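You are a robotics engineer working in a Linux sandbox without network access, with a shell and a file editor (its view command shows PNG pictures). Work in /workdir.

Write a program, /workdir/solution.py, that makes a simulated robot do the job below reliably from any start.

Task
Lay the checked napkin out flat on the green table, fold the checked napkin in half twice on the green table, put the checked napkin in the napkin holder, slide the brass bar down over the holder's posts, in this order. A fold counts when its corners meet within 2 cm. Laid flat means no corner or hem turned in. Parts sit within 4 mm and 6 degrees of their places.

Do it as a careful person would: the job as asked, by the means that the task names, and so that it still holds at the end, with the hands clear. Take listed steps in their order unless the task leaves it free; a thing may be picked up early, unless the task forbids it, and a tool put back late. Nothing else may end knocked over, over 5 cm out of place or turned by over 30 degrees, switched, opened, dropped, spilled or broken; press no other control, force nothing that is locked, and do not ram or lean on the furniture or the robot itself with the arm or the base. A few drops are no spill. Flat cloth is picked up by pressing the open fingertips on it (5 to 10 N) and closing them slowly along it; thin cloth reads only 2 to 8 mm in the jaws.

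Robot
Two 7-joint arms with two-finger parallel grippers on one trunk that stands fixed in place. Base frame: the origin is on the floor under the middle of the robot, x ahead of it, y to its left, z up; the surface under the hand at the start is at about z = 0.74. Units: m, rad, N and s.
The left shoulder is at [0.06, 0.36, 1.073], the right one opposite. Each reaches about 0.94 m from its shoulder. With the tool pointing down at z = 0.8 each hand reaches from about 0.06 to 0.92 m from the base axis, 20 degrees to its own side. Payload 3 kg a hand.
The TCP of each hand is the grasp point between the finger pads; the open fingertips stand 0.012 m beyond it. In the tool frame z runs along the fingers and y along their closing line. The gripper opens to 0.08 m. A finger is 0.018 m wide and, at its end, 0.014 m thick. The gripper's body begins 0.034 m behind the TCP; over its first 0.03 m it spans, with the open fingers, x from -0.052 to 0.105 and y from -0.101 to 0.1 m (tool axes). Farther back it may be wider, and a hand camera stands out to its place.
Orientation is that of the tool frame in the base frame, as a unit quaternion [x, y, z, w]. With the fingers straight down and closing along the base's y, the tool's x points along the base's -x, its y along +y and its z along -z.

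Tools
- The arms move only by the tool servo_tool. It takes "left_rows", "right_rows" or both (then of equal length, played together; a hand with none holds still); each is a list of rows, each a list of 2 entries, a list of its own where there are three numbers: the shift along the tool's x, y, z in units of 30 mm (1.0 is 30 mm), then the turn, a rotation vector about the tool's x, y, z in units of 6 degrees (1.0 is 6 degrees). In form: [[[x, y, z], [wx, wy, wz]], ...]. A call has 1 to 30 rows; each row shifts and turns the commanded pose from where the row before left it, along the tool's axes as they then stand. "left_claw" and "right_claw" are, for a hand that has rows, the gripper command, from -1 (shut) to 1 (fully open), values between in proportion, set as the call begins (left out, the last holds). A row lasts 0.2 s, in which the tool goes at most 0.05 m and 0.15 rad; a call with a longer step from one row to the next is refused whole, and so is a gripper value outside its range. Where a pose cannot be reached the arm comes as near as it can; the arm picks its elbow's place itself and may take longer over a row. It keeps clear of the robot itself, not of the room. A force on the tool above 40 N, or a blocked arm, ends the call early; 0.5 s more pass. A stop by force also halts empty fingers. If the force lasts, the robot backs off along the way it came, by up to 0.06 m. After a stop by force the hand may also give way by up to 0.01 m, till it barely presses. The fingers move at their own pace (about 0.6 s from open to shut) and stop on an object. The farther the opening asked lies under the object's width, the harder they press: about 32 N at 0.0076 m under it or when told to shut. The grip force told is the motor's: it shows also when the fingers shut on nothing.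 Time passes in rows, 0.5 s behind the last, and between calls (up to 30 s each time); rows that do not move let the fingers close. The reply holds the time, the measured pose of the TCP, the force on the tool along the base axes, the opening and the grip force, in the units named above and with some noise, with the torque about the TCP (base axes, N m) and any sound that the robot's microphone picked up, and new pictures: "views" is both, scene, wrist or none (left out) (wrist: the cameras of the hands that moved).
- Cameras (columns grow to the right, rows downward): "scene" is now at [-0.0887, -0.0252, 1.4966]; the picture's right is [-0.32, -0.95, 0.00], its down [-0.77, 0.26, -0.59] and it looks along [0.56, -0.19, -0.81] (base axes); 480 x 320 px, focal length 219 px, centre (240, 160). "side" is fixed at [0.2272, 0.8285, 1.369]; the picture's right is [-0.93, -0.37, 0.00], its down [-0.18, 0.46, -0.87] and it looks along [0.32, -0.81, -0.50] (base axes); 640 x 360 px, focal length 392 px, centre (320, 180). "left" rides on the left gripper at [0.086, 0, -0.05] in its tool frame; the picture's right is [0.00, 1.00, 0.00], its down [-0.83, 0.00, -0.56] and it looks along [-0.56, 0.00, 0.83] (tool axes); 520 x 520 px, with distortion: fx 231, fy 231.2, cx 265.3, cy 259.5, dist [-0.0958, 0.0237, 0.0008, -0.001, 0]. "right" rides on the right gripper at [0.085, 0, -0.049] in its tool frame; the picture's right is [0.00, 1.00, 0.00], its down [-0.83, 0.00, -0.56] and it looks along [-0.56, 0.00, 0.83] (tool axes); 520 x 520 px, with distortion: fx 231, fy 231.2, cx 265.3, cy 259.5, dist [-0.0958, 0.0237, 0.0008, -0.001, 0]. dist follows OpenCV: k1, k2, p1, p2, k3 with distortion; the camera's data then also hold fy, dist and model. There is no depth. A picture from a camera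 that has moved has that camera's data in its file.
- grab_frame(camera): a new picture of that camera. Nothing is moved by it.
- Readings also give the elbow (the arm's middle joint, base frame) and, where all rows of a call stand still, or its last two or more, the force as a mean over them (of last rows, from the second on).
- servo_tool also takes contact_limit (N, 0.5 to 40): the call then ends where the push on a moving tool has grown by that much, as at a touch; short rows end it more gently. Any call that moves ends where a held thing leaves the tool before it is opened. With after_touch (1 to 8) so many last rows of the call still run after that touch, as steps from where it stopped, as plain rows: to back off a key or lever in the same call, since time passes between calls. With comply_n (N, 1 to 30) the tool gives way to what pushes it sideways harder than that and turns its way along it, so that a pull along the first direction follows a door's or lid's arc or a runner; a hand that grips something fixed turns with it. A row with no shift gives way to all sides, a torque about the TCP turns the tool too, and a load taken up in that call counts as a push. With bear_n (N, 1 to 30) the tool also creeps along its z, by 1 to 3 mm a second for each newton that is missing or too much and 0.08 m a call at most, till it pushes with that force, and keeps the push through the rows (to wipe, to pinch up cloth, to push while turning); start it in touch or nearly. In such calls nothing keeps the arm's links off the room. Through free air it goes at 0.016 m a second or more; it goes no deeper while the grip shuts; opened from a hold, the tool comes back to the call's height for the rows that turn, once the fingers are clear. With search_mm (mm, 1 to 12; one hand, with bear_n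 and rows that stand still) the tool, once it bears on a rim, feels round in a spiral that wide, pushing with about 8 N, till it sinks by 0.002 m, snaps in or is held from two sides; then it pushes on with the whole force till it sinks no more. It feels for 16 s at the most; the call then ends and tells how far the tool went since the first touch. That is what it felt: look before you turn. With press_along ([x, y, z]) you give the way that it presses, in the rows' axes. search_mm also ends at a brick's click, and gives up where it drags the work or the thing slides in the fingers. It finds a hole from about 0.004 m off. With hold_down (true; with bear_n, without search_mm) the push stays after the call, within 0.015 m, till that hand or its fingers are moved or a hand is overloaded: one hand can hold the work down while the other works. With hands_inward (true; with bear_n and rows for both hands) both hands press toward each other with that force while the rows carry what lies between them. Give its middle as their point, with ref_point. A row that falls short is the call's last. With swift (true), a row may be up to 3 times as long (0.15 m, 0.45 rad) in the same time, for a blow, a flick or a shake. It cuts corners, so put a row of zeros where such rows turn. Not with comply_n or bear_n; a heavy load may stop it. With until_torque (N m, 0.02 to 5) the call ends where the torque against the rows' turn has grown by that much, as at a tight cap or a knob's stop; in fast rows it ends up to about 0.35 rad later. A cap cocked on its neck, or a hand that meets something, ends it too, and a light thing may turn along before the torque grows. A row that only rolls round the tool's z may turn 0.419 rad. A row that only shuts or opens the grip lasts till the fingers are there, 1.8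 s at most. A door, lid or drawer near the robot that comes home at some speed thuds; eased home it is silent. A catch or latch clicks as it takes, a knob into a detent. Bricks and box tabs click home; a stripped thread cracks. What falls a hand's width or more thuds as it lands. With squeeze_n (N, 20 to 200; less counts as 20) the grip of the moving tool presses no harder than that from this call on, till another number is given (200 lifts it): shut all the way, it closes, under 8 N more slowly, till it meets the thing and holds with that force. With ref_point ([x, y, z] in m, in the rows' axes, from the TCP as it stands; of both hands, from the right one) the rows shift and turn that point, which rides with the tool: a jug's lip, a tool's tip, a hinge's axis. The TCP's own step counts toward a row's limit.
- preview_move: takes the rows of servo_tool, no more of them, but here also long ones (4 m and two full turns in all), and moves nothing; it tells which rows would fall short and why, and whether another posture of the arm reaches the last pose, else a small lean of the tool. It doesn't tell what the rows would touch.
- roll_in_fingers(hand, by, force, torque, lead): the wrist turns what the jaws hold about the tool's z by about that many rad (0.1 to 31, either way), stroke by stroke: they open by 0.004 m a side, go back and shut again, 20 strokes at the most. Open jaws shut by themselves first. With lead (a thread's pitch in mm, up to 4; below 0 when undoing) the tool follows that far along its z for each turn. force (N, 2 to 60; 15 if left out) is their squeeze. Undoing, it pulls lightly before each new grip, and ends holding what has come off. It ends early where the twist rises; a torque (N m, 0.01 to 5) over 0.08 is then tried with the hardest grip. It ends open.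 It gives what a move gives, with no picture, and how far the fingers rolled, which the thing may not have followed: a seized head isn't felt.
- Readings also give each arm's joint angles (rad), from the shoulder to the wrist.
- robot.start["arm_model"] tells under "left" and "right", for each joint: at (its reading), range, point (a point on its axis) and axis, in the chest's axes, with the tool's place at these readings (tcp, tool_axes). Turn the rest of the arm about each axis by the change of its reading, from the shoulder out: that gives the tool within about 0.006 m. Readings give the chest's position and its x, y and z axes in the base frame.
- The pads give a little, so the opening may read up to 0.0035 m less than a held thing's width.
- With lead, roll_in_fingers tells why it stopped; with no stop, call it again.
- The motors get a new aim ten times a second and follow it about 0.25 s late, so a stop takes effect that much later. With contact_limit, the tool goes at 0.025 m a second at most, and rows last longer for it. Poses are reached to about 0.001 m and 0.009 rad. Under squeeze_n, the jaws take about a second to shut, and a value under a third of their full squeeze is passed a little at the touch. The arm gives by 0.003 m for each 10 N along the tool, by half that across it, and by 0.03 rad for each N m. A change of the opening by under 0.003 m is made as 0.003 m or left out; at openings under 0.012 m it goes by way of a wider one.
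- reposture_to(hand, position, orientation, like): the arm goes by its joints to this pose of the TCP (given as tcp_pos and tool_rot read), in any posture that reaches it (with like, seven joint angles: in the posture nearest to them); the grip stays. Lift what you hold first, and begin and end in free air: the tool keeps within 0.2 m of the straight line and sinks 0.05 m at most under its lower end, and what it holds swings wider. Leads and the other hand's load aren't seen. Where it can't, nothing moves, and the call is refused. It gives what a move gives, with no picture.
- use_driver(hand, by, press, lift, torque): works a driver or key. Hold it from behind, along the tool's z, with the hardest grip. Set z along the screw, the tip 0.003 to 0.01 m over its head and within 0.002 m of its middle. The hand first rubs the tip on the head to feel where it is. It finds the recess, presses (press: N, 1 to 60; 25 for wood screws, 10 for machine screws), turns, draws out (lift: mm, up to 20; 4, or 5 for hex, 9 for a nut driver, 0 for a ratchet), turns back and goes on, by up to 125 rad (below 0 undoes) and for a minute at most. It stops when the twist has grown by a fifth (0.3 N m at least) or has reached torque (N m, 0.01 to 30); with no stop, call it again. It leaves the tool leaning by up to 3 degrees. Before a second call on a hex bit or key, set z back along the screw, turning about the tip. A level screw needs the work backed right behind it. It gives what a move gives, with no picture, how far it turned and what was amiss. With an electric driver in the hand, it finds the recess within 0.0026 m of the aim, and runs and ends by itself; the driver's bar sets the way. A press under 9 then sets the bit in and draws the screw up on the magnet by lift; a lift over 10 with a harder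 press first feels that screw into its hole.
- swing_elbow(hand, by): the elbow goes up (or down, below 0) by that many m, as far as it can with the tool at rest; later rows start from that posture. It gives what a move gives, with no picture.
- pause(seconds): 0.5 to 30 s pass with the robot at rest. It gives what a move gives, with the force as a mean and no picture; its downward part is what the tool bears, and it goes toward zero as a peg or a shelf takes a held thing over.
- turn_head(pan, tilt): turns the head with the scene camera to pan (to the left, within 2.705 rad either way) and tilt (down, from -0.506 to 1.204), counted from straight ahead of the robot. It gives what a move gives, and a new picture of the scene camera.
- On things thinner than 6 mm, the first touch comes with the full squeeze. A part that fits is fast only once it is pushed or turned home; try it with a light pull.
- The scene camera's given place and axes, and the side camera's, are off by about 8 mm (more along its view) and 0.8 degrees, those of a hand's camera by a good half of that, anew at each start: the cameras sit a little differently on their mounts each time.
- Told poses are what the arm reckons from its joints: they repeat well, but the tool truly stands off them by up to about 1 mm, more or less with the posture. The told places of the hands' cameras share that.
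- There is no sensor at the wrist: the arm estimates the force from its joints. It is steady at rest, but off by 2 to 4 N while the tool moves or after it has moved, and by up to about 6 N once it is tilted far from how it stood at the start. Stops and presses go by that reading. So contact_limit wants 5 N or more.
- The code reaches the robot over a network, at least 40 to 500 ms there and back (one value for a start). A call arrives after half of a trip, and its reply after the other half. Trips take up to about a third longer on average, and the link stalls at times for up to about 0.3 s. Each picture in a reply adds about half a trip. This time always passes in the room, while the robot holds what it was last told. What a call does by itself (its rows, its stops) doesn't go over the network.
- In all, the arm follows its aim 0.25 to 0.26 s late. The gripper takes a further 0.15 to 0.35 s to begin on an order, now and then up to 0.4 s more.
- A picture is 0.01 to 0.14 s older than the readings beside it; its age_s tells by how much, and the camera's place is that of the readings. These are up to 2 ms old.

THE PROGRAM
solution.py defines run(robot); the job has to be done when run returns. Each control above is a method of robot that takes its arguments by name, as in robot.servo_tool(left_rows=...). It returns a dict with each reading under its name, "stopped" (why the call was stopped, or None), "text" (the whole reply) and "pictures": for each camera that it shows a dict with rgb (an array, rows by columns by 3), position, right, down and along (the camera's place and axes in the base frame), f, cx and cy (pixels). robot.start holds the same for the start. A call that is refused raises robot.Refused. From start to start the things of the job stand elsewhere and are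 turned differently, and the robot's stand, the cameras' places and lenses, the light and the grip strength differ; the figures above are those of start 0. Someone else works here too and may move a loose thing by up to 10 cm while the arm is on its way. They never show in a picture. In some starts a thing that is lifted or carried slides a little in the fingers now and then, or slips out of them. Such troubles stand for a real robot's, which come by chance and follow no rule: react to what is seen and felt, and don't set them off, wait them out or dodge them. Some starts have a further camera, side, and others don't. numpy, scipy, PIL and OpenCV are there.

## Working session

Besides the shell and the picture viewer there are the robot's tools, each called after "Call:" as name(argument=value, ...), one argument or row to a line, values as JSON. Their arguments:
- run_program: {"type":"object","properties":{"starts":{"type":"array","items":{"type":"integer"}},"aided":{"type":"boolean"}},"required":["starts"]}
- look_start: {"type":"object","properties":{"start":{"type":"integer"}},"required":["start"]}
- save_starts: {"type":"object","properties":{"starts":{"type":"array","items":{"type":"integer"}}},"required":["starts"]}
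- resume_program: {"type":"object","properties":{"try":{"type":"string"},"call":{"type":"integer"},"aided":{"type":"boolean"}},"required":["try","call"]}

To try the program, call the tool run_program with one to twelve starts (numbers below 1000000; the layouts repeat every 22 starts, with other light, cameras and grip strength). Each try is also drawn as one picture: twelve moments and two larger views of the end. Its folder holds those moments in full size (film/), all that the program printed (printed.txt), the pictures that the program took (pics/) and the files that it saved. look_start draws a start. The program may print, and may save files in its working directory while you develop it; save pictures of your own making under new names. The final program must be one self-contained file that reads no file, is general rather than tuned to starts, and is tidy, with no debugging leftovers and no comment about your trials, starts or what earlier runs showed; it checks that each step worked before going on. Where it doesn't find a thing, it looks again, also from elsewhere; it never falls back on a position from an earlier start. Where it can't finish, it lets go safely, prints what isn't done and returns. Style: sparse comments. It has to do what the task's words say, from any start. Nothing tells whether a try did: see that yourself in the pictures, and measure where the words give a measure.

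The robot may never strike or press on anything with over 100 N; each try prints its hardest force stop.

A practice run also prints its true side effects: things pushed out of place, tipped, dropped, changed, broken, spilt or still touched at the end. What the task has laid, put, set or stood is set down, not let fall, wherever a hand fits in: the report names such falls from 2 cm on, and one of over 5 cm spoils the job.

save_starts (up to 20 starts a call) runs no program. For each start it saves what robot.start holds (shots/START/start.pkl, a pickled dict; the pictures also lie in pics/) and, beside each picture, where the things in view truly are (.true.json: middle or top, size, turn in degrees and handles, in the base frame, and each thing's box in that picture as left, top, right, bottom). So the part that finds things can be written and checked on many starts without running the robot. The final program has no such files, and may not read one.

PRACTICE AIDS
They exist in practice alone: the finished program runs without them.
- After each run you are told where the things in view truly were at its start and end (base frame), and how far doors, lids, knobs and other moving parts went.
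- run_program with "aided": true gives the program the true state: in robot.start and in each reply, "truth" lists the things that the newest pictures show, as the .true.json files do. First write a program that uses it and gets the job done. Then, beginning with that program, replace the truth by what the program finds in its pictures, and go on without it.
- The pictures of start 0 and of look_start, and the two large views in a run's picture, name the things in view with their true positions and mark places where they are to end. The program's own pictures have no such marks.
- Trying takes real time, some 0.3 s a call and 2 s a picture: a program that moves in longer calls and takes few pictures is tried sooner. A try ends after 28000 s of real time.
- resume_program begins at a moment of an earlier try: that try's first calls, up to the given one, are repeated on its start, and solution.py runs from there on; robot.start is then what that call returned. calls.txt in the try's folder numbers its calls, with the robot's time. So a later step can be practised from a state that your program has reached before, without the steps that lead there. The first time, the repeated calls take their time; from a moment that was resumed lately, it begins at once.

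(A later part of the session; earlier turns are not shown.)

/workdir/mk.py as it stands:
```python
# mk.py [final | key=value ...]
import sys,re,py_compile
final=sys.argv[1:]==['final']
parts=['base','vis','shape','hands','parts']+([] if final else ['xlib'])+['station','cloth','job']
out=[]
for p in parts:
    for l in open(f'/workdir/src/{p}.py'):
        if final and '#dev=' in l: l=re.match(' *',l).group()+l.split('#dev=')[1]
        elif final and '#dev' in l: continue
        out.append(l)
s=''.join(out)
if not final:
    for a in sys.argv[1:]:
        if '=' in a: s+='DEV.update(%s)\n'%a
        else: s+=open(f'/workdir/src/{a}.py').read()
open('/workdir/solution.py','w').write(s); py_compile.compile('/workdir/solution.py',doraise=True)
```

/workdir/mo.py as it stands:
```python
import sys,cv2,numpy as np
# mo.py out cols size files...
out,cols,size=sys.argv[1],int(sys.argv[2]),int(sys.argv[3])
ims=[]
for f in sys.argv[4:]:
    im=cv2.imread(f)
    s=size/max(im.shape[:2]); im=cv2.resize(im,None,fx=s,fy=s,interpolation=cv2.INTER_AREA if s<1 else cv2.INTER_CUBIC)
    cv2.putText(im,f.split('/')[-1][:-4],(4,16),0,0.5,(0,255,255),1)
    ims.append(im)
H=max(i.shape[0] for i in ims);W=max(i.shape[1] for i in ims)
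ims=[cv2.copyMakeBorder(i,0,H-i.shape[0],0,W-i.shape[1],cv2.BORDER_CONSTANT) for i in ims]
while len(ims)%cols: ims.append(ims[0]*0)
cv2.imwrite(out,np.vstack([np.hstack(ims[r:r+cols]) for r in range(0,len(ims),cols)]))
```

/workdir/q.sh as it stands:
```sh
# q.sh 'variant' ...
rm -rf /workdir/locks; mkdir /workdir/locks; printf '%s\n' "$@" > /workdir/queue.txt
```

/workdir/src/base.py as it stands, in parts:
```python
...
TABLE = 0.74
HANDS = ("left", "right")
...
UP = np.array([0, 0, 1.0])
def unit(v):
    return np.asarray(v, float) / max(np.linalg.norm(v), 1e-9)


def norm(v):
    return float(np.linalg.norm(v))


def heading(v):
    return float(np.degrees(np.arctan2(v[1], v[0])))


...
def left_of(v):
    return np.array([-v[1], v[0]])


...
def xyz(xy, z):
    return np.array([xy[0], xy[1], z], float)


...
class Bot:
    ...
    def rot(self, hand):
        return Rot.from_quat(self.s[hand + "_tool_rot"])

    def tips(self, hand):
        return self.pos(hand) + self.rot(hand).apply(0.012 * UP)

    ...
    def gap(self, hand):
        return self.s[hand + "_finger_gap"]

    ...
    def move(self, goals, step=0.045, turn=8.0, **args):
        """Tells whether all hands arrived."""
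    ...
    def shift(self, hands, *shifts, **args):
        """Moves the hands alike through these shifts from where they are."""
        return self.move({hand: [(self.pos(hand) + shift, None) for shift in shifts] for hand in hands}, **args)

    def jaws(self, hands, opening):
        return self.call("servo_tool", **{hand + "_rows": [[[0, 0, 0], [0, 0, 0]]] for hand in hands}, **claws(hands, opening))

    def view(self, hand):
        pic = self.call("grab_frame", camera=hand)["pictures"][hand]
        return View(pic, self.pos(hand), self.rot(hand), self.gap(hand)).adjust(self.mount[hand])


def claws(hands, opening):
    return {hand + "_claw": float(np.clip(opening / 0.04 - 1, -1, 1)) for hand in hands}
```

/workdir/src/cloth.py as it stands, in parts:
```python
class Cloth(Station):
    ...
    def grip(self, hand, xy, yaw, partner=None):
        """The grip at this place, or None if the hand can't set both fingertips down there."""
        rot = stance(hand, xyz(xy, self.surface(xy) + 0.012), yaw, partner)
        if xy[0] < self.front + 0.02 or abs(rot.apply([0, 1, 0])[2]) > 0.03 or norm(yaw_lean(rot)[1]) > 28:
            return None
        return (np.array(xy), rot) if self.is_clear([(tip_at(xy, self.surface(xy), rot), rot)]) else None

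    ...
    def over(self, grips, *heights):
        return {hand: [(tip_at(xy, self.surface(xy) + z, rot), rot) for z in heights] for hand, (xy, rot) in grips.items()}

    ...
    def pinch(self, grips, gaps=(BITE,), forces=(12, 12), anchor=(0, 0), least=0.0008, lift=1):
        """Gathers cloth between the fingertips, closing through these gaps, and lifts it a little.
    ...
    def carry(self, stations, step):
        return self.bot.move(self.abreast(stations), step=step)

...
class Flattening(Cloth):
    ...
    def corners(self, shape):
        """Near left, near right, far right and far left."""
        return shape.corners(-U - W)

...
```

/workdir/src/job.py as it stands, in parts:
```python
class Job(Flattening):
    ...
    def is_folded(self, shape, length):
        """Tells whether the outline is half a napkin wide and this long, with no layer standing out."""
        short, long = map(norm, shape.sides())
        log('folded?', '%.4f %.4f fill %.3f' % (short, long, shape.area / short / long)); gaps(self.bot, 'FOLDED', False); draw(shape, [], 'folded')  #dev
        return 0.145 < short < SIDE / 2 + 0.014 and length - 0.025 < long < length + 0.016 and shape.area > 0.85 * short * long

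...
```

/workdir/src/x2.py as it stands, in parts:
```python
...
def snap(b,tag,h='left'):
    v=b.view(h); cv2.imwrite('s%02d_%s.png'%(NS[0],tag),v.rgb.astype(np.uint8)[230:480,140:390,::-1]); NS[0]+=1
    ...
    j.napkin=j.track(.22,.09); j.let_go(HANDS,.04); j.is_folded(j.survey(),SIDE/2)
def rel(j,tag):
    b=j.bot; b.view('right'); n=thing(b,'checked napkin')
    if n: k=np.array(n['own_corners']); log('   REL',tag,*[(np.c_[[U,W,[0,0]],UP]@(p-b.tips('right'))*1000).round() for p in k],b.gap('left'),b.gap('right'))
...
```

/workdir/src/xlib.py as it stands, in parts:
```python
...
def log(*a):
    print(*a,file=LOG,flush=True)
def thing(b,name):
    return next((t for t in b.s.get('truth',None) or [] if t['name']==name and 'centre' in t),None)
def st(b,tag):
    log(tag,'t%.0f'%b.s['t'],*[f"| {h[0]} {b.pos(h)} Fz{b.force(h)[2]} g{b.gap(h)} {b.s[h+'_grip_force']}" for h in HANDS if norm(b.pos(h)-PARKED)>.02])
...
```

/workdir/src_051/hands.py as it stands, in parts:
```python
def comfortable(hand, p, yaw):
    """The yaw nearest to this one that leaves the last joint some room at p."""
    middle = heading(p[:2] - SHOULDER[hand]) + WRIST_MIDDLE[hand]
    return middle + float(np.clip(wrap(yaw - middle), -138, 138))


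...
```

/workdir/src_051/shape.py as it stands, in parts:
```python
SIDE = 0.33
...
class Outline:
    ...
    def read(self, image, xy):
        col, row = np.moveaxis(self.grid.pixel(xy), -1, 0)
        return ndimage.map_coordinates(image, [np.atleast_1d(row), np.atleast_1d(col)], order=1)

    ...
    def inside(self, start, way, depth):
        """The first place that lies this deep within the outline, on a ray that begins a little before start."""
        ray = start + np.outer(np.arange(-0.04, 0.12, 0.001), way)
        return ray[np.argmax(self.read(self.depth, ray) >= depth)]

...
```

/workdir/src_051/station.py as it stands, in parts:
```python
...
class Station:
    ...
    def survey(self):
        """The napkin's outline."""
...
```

```bash
cd /workdir; python3 - <<'E'
s=open('src/x2.py').read()
new='''def ends(j,over=.045,out=.004,F=(10,10),sense=1,ins=(.02,.016),path=((.09,.05),(.15,.1),(.19,.1),(.25,.05),(.285,.016)),sweep=.05,step=.012):
    b=j.bot; sh=j.survey(); c=j.corners(sh); l,r=c[:2] if sense>0 else c[:1:-1]; w=unit(r-l); u=sense*left_of(w)
    edge=[sh.inside(p+.0*u,u,0) for p in (l+ins[0]*w,r-ins[1]*w)]; far=[sh.inside(p+.33*u,-u,0) for p in edge]; log('len',[norm(p-q) for p,q in zip(edge,far)])
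    xy=[p+((over+out)/2-out)*u for p in edge]; a=heading(w)
    grips={h:j.grip(h,p,comfortable(h,p,y),q) for h,p,q,y in zip(HANDS,xy,xy[::-1],(a,a+180))}
    rel0(j,'start',edge[0],u,w)
    if not j.pinch(grips,gaps=list(np.arange(over+out,.012,-step)),forces=F,anchor=u,lift=0): return
    snap(b,'tabL'); snap(b,'tabR','right'); rel0(j,'tab',edge[0],u,w)
    for i,(s,z) in enumerate(path):
        j.carry([(edge[0]+s*unit(far[0]-edge[0]),z,a)],.015); rel0(j,'p%d'%i,edge[0],u,w)
        if i in (1,len(path)-1): snap(b,'p%dL'%i); snap(b,'p%dR'%i,'right')
    b.jaws(HANDS,.03); rel0(j,'open',edge[0],u,w); snap(b,'openL'); snap(b,'openR','right')
    b.shift(HANDS,xyz(sweep*u,.005),xyz(sweep*u,.05),step=.012); j.napkin=edge[0]+.25*u+.06*w; j.is_folded(j.survey(),SIDE/2)
def rel0(j,tag,o,u,w):
    b=j.bot; b.view('right'); n=thing(b,'checked napkin'); f=lambda p:(np.c_[[u,w,[0,0]],UP]@(p-xyz(o,TABLE))*1000).round().astype(int).tolist()
    if n: log('   AT',tag,*[f(np.array(p)) for p in n['own_corners']],'tips',f(b.tips('left')),b.gap('left'),b.gap('right'))
'''
s=s.replace('def rel(j,tag):',new+'def rel(j,tag):')
open('src/x2.py','w').write(s)
E
python3 mk.py x2 guard; sh q.sh 'ends(j,sense=-1)'; ls runs | tail -3
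```

```text
061_start2
062_start2
063_start2
```

Call:
resume_program(
  try="056_start2",
  call=268,
  aided=true,
)

```text
start 2: the program ran to its end; ended at 631 s after 41 calls; force stops 0; side effects: none; picture: runs/064_start2/film.png
truly, at the start (base frame, m): checked napkin middle [0.547, -0.731, 0.76], its own corners [[0.65, -0.701, 0.741], [0.567, -0.777, 0.741], [0.573, -0.781, 0.778], [0.492, -0.62, 0.741]], 26% lying open; green table top [0.596, -0.3, 0.74], turned -90.0 degrees; napkin holder top [0.442, -0.02, 0.756], turned -90.0 degrees; brass bar middle [0.277, -0.02, 0.757], turned -90.0 degrees; napkin holder middle [0.442, -0.02, 0.784], turned -90.0 degrees; slim maple board middle [0.405, -0.02, 0.745], turned -90.0 degrees
truly, at the end (base frame, m): checked napkin middle [0.461, -0.365, 0.743], its own corners [[0.35, -0.339, 0.741], [0.357, -0.333, 0.741], [0.372, -0.331, 0.761], [0.366, -0.337, 0.758]], 27% lying open; green table top [0.596, -0.3, 0.74], turned -90.0 degrees; napkin holder top [0.442, -0.02, 0.756], turned -90.0 degrees; brass bar middle [0.277, -0.02, 0.757], turned -90.0 degrees; napkin holder middle [0.442, -0.02, 0.784], turned -90.0 degrees
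```

```bash
cd /workdir; cat runs/064_start2/log.txt | cut -c1-230; python3 mo.py v/a.png 5 280 runs/064_start2/s*.png runs/064_start2/d*.png
```

```text
=== VARIANT ends(j,sense=-1)
     K call 2 real 7 [[0.352, -0.337, 0.741], [0.359, -0.332, 0.741], [0.642, -0.176, 0.741], [0.635, -0.176, 0.752]] 0.5 top 0.755
len [0.335, 0.3410000000000001]
   AT start [333, -27, 1] [325, -27, 1] [2, -19, 1] [8, -23, 12] tips [-71, -585, 259] 0.0798 0.0798
touch4 [-4. 11.] t596 | l [ 0.634 -0.199  0.757] Fz9.5 g0.0486 0.2 | r [ 0.699 -0.308  0.755] Fz10.4 g0.049 0.4
shut t603 | l [ 0.616 -0.21   0.757] Fz9.5 g0.0028 43.3 | r [ 0.681 -0.319  0.755] Fz8.8 g0.0038 6.4
lift t604 | l [ 0.616 -0.21   0.757] Fz9.4 g0.0028 42.8 | r [ 0.681 -0.319  0.755] Fz8.8 g0.0038 6.4
   AT tab [334, -26, 1] [325, -27, 1] [40, -19, 1] [40, -13, 4] tips [41, 1, 5] 0.0028 0.0038
   AT p0 [335, -25, 1] [325, -28, 1] [90, -20, 44] [90, -14, 47] tips [91, -1, 48] 0.0028 0.0024
   AT p1 [335, -25, 1] [325, -28, 1] [149, -19, 98] [149, -14, 101] tips [150, 0, 103] 0.0028 0.0024
   AT p2 [335, -25, 1] [325, -28, 1] [190, -20, 99] [190, -14, 101] tips [189, 0, 103] 0.0028 0.0024
   AT p3 [335, -25, 1] [325, -28, 1] [250, -20, 48] [250, -14, 51] tips [251, 0, 52] 0.0028 0.0024
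   AT p4 [336, -26, 1] [327, -28, 1] [284, -20, 15] [284, -14, 18] tips [284, 0, 20] 0.0028 0.0024
   AT open [336, -26, 1] [327, -28, 1] [275, -21, 6] [282, -20, 18] tips [284, 0, 19] 0.0297 0.0304
REPOSTURE right [ 0.536 -0.369  1.048] [ 0.536 -0.37   1.048]
     K call 41 real 219 [[0.35, -0.339, 0.741], [0.357, -0.333, 0.741], [0.372, -0.331, 0.761], [0.366, -0.337, 0.758]] 0.27 top 0.762
folded? 0.1740 0.1746 fill 0.968
   GAPS FOLDED max 23 10[9, -2, 0] 20[23, 4, 20] 21[14, 6, 20] 30[15, 6, 17] 31[6, 8, 17] 32[-8, 2, -3] top 0.762 at [0.461, -0.365]
```

View /workdir/v/a.png

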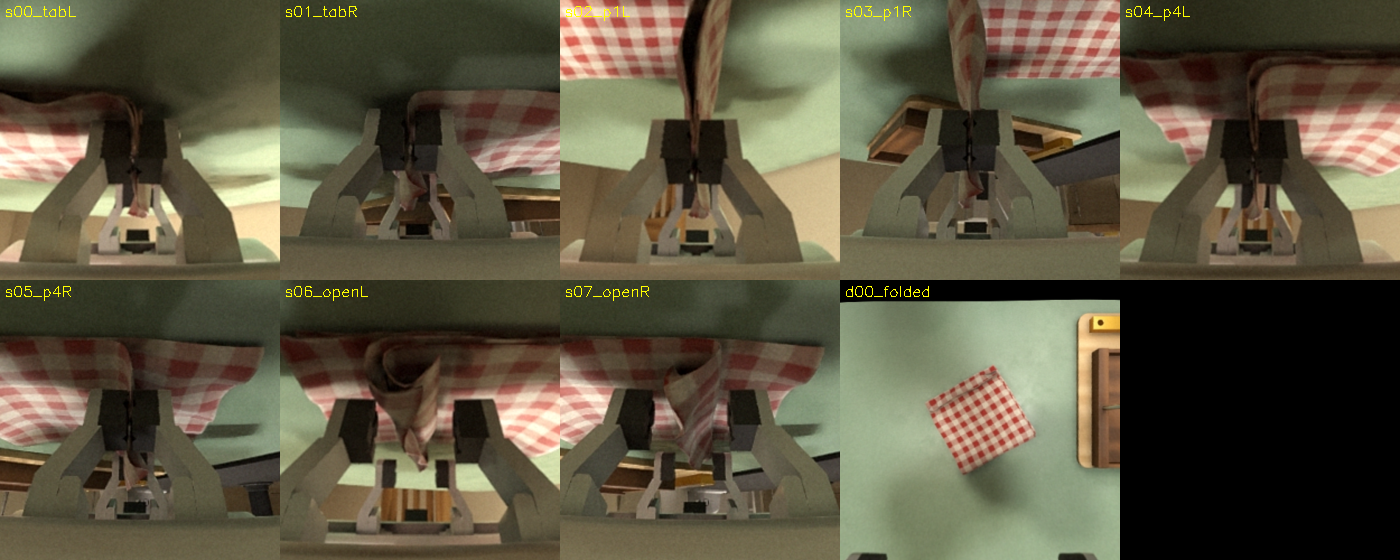

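```bash
cd /workdir; python3 - <<'E'
s=open('src/x2.py').read()
old=s[s.index("    snap(b,'tabL')"):s.index("def rel0")]
new='''    rel0(j,'tab',edge[0],u,w); d=unit(far[0]-edge[0]); L=np.mean([norm(p-q) for p,q in zip(edge,far)]); end=L-over+extra; H=L/2-over-.015
    j.carry([(edge[0]+s*d,z,a) for s,z in ((over+.045,.05),(L/2-.02,H),(L/2+.02,H),(end-.035,.05),(end,zend))],.02); rel0(j,'end',edge[0],u,w); snap(b,'endL')
    b.jaws(HANDS,op); rel0(j,'open',edge[0],u,w); snap(b,'openL'); snap(b,'openR','right')
    b.shift(HANDS,xyz(sweep*u,0),step=.012); rel0(j,'swept',edge[0],u,w); snap(b,'sweptL')
    b.shift(HANDS,.05*UP); j.napkin=edge[0]+.25*u+.06*w; j.is_folded(j.survey(),SIDE/2); rel0(j,'final',edge[0],u,w)
'''
s=s.replace(old,new).replace("path=((.09,.05),(.15,.1),(.19,.1),(.25,.05),(.285,.016)),sweep=.05","extra=0,zend=.01,op=.02,sweep=.07").replace("    rel0(j,'start',edge[0],u,w)\n","")
open('src/x2.py','w').write(s)
E
python3 mk.py x2 guard; sh q.sh 'ends(j,sense=-1,over=.03)' 'ends(j,sense=-1,over=.045)'
```

```text
(no output)
```

Call:
resume_program(
  try="056_start2",
  call=268,
  aided=true,
)

```text
start 2: the program ran to its end; ended at 624 s after 30 calls; force stops 0; side effects: none; picture: runs/065_start2/film.png
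truly, at the start (base frame, m): checked napkin middle [0.547, -0.731, 0.76], its own corners [[0.65, -0.701, 0.741], [0.567, -0.777, 0.741], [0.573, -0.781, 0.778], [0.492, -0.62, 0.741]], 26% lying open; green table top [0.596, -0.3, 0.74], turned -90.0 degrees; napkin holder top [0.442, -0.02, 0.756], turned -90.0 degrees; brass bar middle [0.277, -0.02, 0.757], turned -90.0 degrees; napkin holder middle [0.442, -0.02, 0.784], turned -90.0 degrees; slim maple board middle [0.405, -0.02, 0.745], turned -90.0 degrees
truly, at the end (base frame, m): checked napkin middle [0.433, -0.398, 0.745], its own corners [[0.341, -0.334, 0.741], [0.35, -0.331, 0.741], [0.499, -0.42, 0.751], [0.333, -0.35, 0.759]], 25% lying open; green table top [0.596, -0.3, 0.74], turned -90.0 degrees; napkin holder top [0.442, -0.02, 0.756], turned -90.0 degrees; brass bar middle [0.277, -0.02, 0.757], turned -90.0 degrees; napkin holder middle [0.442, -0.02, 0.784], turned -90.0 degrees
```

Call:
resume_program(
  try="056_start2",
  call=268,
  aided=true,
)

```text
start 2: the program ran to its end; ended at 627 s after 33 calls; force stops 0; side effects: none; picture: runs/066_start2/film.png
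truly, at the start (base frame, m): checked napkin middle [0.547, -0.731, 0.76], its own corners [[0.65, -0.701, 0.741], [0.567, -0.777, 0.741], [0.573, -0.781, 0.778], [0.492, -0.62, 0.741]], 26% lying open; green table top [0.596, -0.3, 0.74], turned -90.0 degrees; napkin holder top [0.442, -0.02, 0.756], turned -90.0 degrees; brass bar middle [0.277, -0.02, 0.757], turned -90.0 degrees; napkin holder middle [0.442, -0.02, 0.784], turned -90.0 degrees; slim maple board middle [0.405, -0.02, 0.745], turned -90.0 degrees
truly, at the end (base frame, m): checked napkin middle [0.414, -0.388, 0.743], its own corners [[0.304, -0.368, 0.741], [0.311, -0.361, 0.741], [0.313, -0.362, 0.758], [0.313, -0.366, 0.756]], 27% lying open; green table top [0.596, -0.3, 0.74], turned -90.0 degrees; napkin holder top [0.442, -0.02, 0.756], turned -90.0 degrees; brass bar middle [0.277, -0.02, 0.757], turned -90.0 degrees; napkin holder middle [0.442, -0.02, 0.784], turned -90.0 degrees
```

```bash
cd /workdir; cat runs/06[56]_start2/log.txt | cut -c1-230; python3 mo.py v/a.png 5 280 runs/065_start2/s*.png runs/065_start2/d*.png runs/066_start2/s*.png runs/066_start2/d*.png
```

```text
=== VARIANT ends(j,sense=-1,over=.03)
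     K call 2 real 7 [[0.352, -0.337, 0.741], [0.359, -0.332, 0.741], [0.642, -0.176, 0.741], [0.635, -0.176, 0.752]] 0.5 top 0.755
len [0.33499999999999996, 0.34099999999999997]
touch5 [-1. -0.] t597 | l [ 0.64  -0.196  0.757] Fz9.9 g0.0347 0.7 | r [ 0.705 -0.304  0.756] Fz8.9 g0.0336 0.1
shut t600 | l [ 0.628 -0.204  0.757] Fz9.0 g0.0021 8.2 | r [ 0.694 -0.312  0.757] Fz10.9 g0.0032 42.8
lift t602 | l [ 0.628 -0.204  0.757] Fz8.9 g0.0021 7.8 | r [ 0.694 -0.312  0.757] Fz11.0 g0.0032 42.4
   AT tab [334, -27, 1] [326, -28, 1] [4, -22, 1] [26, -16, 1] tips [28, 1, 6] 0.0021 0.0032
   AT end [337, -28, 1] [327, -29, 1] [193, 91, 16] [308, -18, 5] tips [308, 0, 9] 0.0018 0.0018
   AT open [337, -28, 1] [327, -29, 1] [193, 91, 16] [300, -16, 5] tips [309, 0, 9] 0.0199 0.0196
   AT swept [341, -35, 1] [332, -33, 1] [248, 121, 13] [355, -22, 20] tips [378, -1, 9] 0.0199 0.0196
REPOSTURE right [ 0.537 -0.37   1.049] [ 0.536 -0.37   1.048]
     K call 29 real 157 [[0.341, -0.334, 0.741], [0.35, -0.331, 0.741], [0.499, -0.42, 0.751], [0.333, -0.35, 0.759]] 0.25 top 0.777
folded? 0.1705 0.1766 fill 0.936
   GAPS FOLDED max 25 10[9, 2, 0] 30[-15, 10, 18] 31[-24, 8, 18] top 0.777 at [0.433, -0.398]
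   AT final [341, -35, 1] [332, -33, 1] [248, 119, 11] [356, -25, 19] tips [-74, -585, 257] 0.0798 0.0801
=== VARIANT ends(j,sense=-1,over=.045)
     K call 2 real 7 [[0.352, -0.337, 0.741], [0.359, -0.332, 0.741], [0.642, -0.176, 0.741], [0.635, -0.176, 0.752]] 0.5 top 0.755
len [0.33499999999999996, 0.34099999999999997]
touch6 [-24.   7.] t598 | l [ 0.635 -0.2    0.756] Fz8.6 g0.0486 0.2 | r [ 0.698 -0.308  0.755] Fz9.9 g0.049 0.2
shut t604 | l [ 0.617 -0.21   0.757] Fz10.8 g0.0028 42.6 | r [ 0.68  -0.318  0.755] Fz7.6 g0.0024 43.0
lift t605 | l [ 0.617 -0.21   0.757] Fz10.8 g0.0028 42.4 | r [ 0.68  -0.318  0.755] Fz7.6 g0.0024 42.8
   AT tab [334, -26, 1] [325, -27, 1] [40, -19, 4] [39, -14, 5] tips [40, 1, 5] 0.0028 0.0024
   AT end [342, -26, 1] [331, -28, 1] [295, -23, 8] [295, -17, 9] tips [296, -2, 9] 0.0032 0.0024
   AT open [340, -26, 2] [331, -28, 1] [286, -24, 5] [291, -21, 24] tips [296, -2, 7] 0.0199 0.0196
   AT swept [390, -24, 1] [381, -27, 1] [359, -24, 4] [371, -23, 18] tips [367, -2, 8] 0.0199 0.0196
REPOSTURE right [ 0.536 -0.37   1.05 ] [ 0.536 -0.37   1.048]
     K call 32 real 133 [[0.304, -0.368, 0.741], [0.311, -0.361, 0.741], [0.313, -0.362, 0.758], [0.313, -0.366, 0.756]] 0.27 top 0.76
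folded? 0.1741 0.1748 fill 0.970
   GAPS FOLDED max 11 10[10, -3, 0] 20[11, -1, 17] 21[1, 2, 17] 30[9, 3, 15] 31[-1, 5, 15] 32[-2, 3, -2] top 0.76 at [0.414, -0.388]
   AT final [390, -24, 1] [381, -27, 1] [379, -25, 18] [382, -21, 16] tips [-73, -585, 259] 0.0798 0.0794
```

View /workdir/v/a.png

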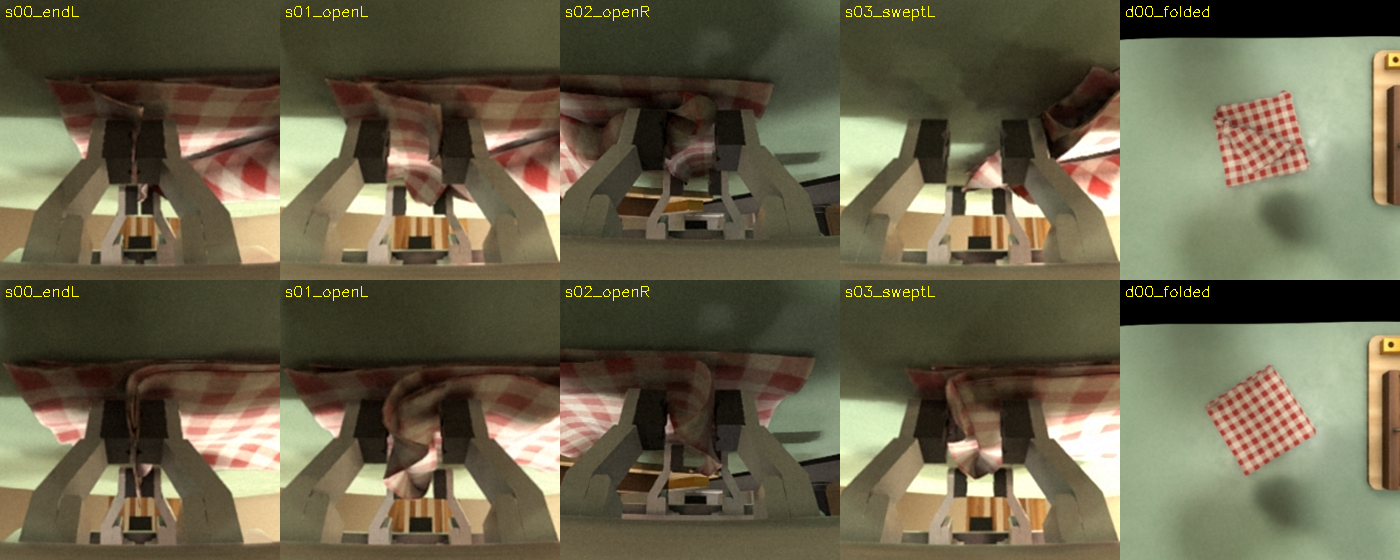

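```bash
cd /workdir; ls runs/066_start2 runs/066_start2/film runs/066_start2/pics; grep -h "GAPS FOLDED" runs/0[345]*_start2/log.txt | cut -c1-200
```

```text
runs/066_start2:
calls.txt
d00_folded.png
film
film.png
log.txt
pics
printed.txt
s00_endL.png
s01_openL.png
s02_openR.png
s03_sweptL.png
solution.py

runs/066_start2/film:
00_577s.png
01_577s.png
02_577s.png
03_610s.png
04_610s.png
05_610s.png
06_610s.png
07_610s.png
08_610s.png
09_627s.png
10_627s.png
11_627s.png

runs/066_start2/pics:
317_right.json
317_right.png
333_right.json
333_right.png
336_right.json
336_right.png
337_left.json
337_left.png
339_right.json
339_right.png
340_left.json
340_left.png
341_right.json
341_right.png
343_right.json
343_right.png
344_left.json
344_left.png
348_right.json
348_right.png
349_right.json
349_right.png
   GAPS FOLDED max 22 10[15, 16, 1] 32[4, -13, 11] top 0.765 at [0.563, -0.387]
   GAPS FOLDED max 8 10[-3, 7, 0] 32[2, -6, 11] top 0.756 at [0.569, -0.391]
   GAPS FOLDED max 9 10[9, -1, 0] 32[-6, -4, 11] top 0.755 at [0.533, -0.322]
   GAPS FOLDED max 32 10[24, 18, -5] 20[26, 19, -5] 21[2, 0, 0] 30[9, 11, 10] 31[-15, -8, 15] 32[-17, -8, 15] top 0.772 at [0.517, -0.329]
   GAPS FOLDED max 37 10[20, 18, -4] 20[30, 23, -4] 21[10, 5, 0] 30[14, 12, 11] 31[-5, -7, 15] 32[-15, -11, 15] top 0.761 at [0.506, -0.333]
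```

View /workdir/runs/066_start2/film.png

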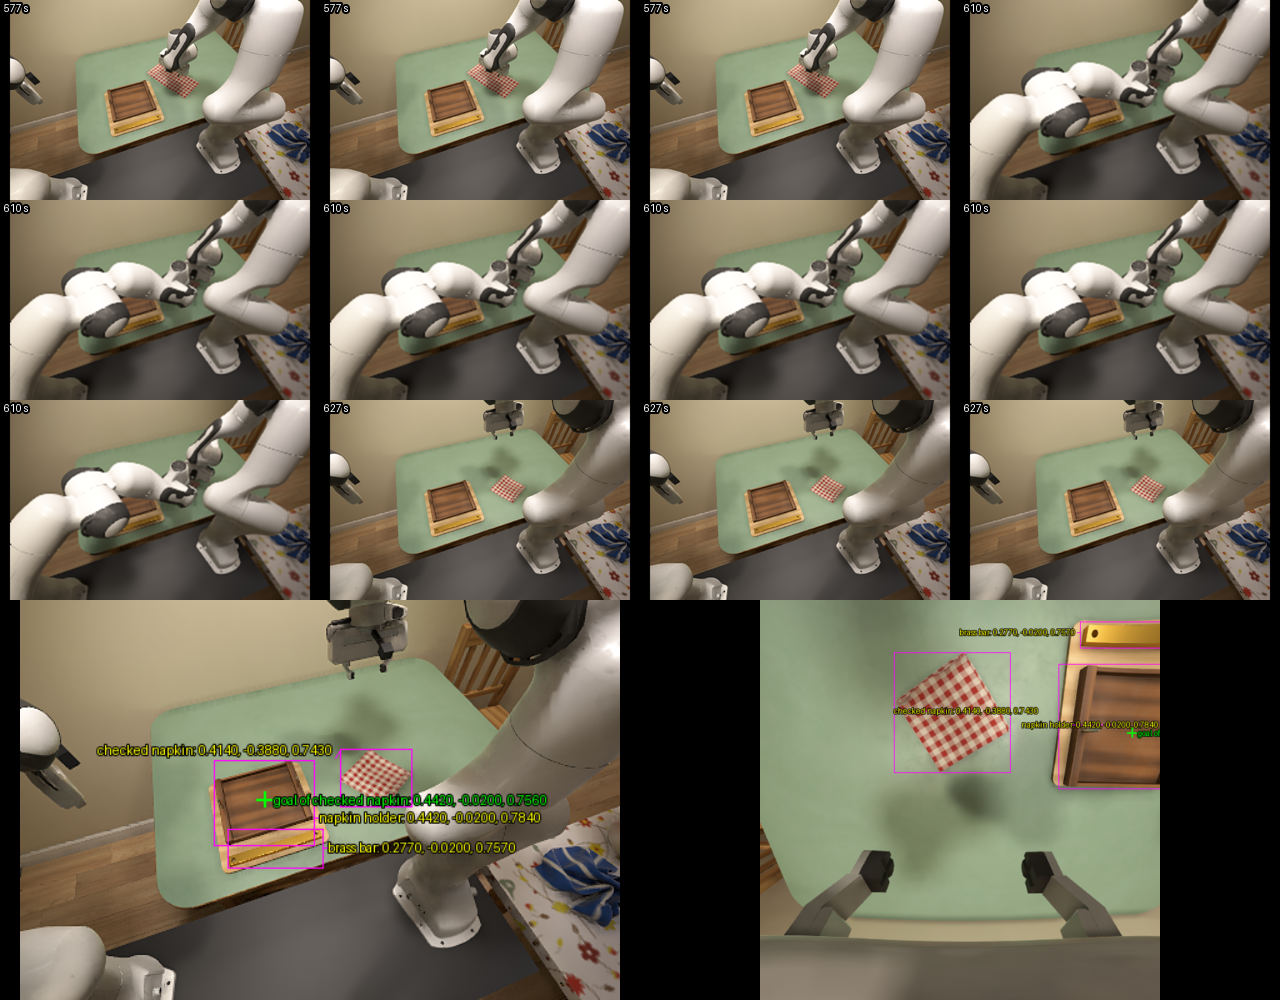

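```bash
cd /workdir; python3 - <<'E'
import cv2
a=cv2.imread('runs/066_start2/pics/349_right.png')[50:240,160:350]; b=cv2.imread('runs/066_start2/pics/344_left.png')[200:480,100:440]; c=cv2.imread('runs/066_start2/film/11_627s.png'); print(c.shape)
cv2.imwrite('v/1.png',a); cv2.imwrite('v/2.png',b); h,w=c.shape[:2]; cv2.imwrite('v/3.png',c[int(.33*h):int(.57*h),int(.52*w):int(.72*w)])
E
python3 mo.py v/a.png 3 480 v/1.png v/2.png v/3.png; grep -h " K call" runs/056_start2/log.txt | cut -c1-170
```

```text
(400, 640, 3)
     K call 24 real 43 [[0.625, -0.166, 0.741], [0.342, -0.332, 0.741], [0.496, -0.612, 0.741], [0.778, -0.461, 0.752]] 0.98 top 0.752
     K call 42 real 98 [[0.549, -0.206, 0.741], [0.55, -0.214, 0.741], [0.717, -0.499, 0.741], [0.716, -0.493, 0.752]] 0.51 top 0.756
     K call 52 real 126 [[0.352, -0.337, 0.741], [0.359, -0.332, 0.741], [0.642, -0.176, 0.741], [0.635, -0.176, 0.752]] 0.5 top 0.755
     K call 78 real 263 [[0.532, -0.223, 0.746], [0.562, -0.227, 0.741], [0.564, -0.226, 0.741], [0.545, -0.228, 0.756]] 0.27 top 0.772
     K call 80 real 265 [[0.532, -0.223, 0.746], [0.562, -0.227, 0.741], [0.564, -0.226, 0.741], [0.545, -0.228, 0.756]] 0.27 top 0.772
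     K call 95 real 356 [[0.519, -0.484, 0.742], [0.497, -0.466, 0.741], [0.574, -0.451, 0.741], [0.549, -0.469, 0.749]] 0.27 top 0.771
```

View /workdir/v/a.png

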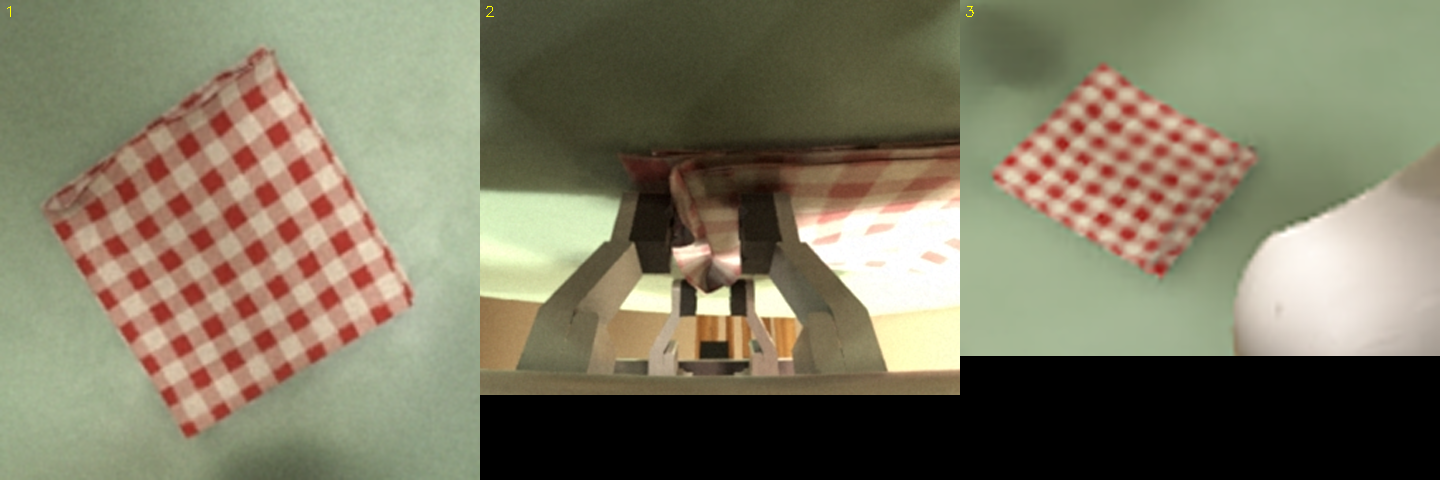

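```bash
cd /workdir; python3 - <<'E'
s=open('src/x2.py').read()
old=s[s.index("    b.jaws(HANDS,op)"):s.index("def rel0")]
new='''    b.jaws(HANDS,op)
    if sweep: b.shift(HANDS,xyz(sweep*u,0),step=.012); b.jaws(HANDS,.035)
    b.shift(HANDS,.04*UP); rel0(j,'open',edge[0],u,w); snap(b,'openL'); snap(b,'openR','right')
    g={h:(b.tips(h)[:2]-back*u,Rot.from_rotvec(xyz(-left_of(u)*roll,0),degrees=True)*b.rot(h)) for h in HANDS}
    b.move(j.over(g,.04),**claws(HANDS,.004)); b.move(j.over(g,.012),step=.01); snap(b,'setL')
    b.move(j.over(g,0.003),step=.003); st(b,'set')
    for o in (.023,.042,.061,.08):
        b.shift(HANDS,*np.outer((.3,.7,1,1),xyz(u,0))*.0095,**claws(HANDS,o))
        if o==.042: snap(b,'ironL')
    st(b,'ironed'); rel0(j,'ironed',edge[0],u,w); snap(b,'ironedL')
    b.shift(HANDS,.05*UP); j.napkin=edge[0]+.25*u+.06*w; j.is_folded(j.survey(),SIDE/2); rel0(j,'final',edge[0],u,w)
'''
s=s.replace(old,new).replace("op=.02,sweep=.07","op=.03,sweep=0,back=.03,roll=2").replace("; rel0(j,'end',edge[0],u,w); snap(b,'endL')","")
open('src/x2.py','w').write(s)
E
python3 mk.py x2 guard; sh q.sh 'ends(j,sense=-1,zend=.012)'
```

```text
(no output)
```

Call:
resume_program(
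  try="056_start2",
  call=268,
  aided=true,
)

```text
start 2: the program ran to its end; ended at 637 s after 38 calls; force stops 0; side effects: none; picture: runs/067_start2/film.png
truly, at the start (base frame, m): checked napkin middle [0.547, -0.731, 0.76], its own corners [[0.65, -0.701, 0.741], [0.567, -0.777, 0.741], [0.573, -0.781, 0.778], [0.492, -0.62, 0.741]], 26% lying open; green table top [0.596, -0.3, 0.74], turned -90.0 degrees; napkin holder top [0.442, -0.02, 0.756], turned -90.0 degrees; brass bar middle [0.277, -0.02, 0.757], turned -90.0 degrees; napkin holder middle [0.442, -0.02, 0.784], turned -90.0 degrees; slim maple board middle [0.405, -0.02, 0.745], turned -90.0 degrees
truly, at the end (base frame, m): checked napkin middle [0.46, -0.366, 0.743], its own corners [[0.348, -0.34, 0.741], [0.356, -0.333, 0.741], [0.359, -0.336, 0.751], [0.356, -0.335, 0.751]], 27% lying open; green table top [0.596, -0.3, 0.74], turned -90.0 degrees; napkin holder top [0.442, -0.02, 0.756], turned -90.0 degrees; brass bar middle [0.277, -0.02, 0.757], turned -90.0 degrees; napkin holder middle [0.442, -0.02, 0.784], turned -90.0 degrees
```

```bash
cd /workdir; cat runs/067_start2/log.txt | cut -c1-230; python3 mo.py v/a.png 6 240 runs/067_start2/s*.png runs/067_start2/d*.png
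```

```text
=== VARIANT ends(j,sense=-1,zend=.012)
     K call 2 real 16 [[0.352, -0.337, 0.741], [0.359, -0.332, 0.741], [0.642, -0.176, 0.741], [0.635, -0.176, 0.752]] 0.5 top 0.755
len [0.33499999999999996, 0.34099999999999997]
touch4 [-12.   5.] t597 | l [ 0.635 -0.199  0.756] Fz9.9 g0.049 0.6 | r [ 0.698 -0.307  0.755] Fz8.7 g0.049 0.7
shut t604 | l [ 0.617 -0.21   0.757] Fz8.9 g0.0028 42.5 | r [ 0.681 -0.317  0.756] Fz8.4 g0.0024 43.3
lift t605 | l [ 0.617 -0.21   0.757] Fz8.8 g0.0028 42.8 | r [ 0.681 -0.317  0.756] Fz8.4 g0.0024 43.0
   AT tab [334, -26, 1] [325, -27, 1] [40, -19, 3] [39, -18, 6] tips [40, 1, 6] 0.0028 0.0024
   AT open [341, -25, 1] [332, -27, 1] [317, -23, 20] [324, -21, 18] tips [296, 0, 51] 0.0297 0.0304
set t620 | l [ 0.422 -0.323  0.758] Fz6.3 g0.0035 0.1 | r [ 0.485 -0.43   0.757] Fz1.0 g0.0038 0.1
ironed t627 | l [ 0.391 -0.341  0.759] Fz6.2 g0.0801 0.5 | r [ 0.453 -0.45   0.758] Fz4.4 g0.0801 0.1
   AT ironed [338, -26, 1] [328, -28, 1] [327, -23, 11] [329, -26, 11] tips [302, 0, 8] 0.0801 0.0801
REPOSTURE right [ 0.538 -0.369  1.049] [ 0.536 -0.37   1.048]
     K call 37 real 165 [[0.348, -0.34, 0.741], [0.356, -0.333, 0.741], [0.359, -0.336, 0.751], [0.356, -0.335, 0.751]] 0.27 top 0.757
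folded? 0.1748 0.1750 fill 0.972
   GAPS FOLDED max 12 10[10, -2, 0] 20[12, 2, 10] 21[1, 4, 10] 30[9, 0, 10] 31[-1, 2, 10] 32[-2, -2, 0] top 0.757 at [0.46, -0.366]
   AT final [338, -26, 1] [328, -28, 1] [327, -24, 11] [329, -26, 11] tips [-70, -586, 258] 0.0798 0.0798
```

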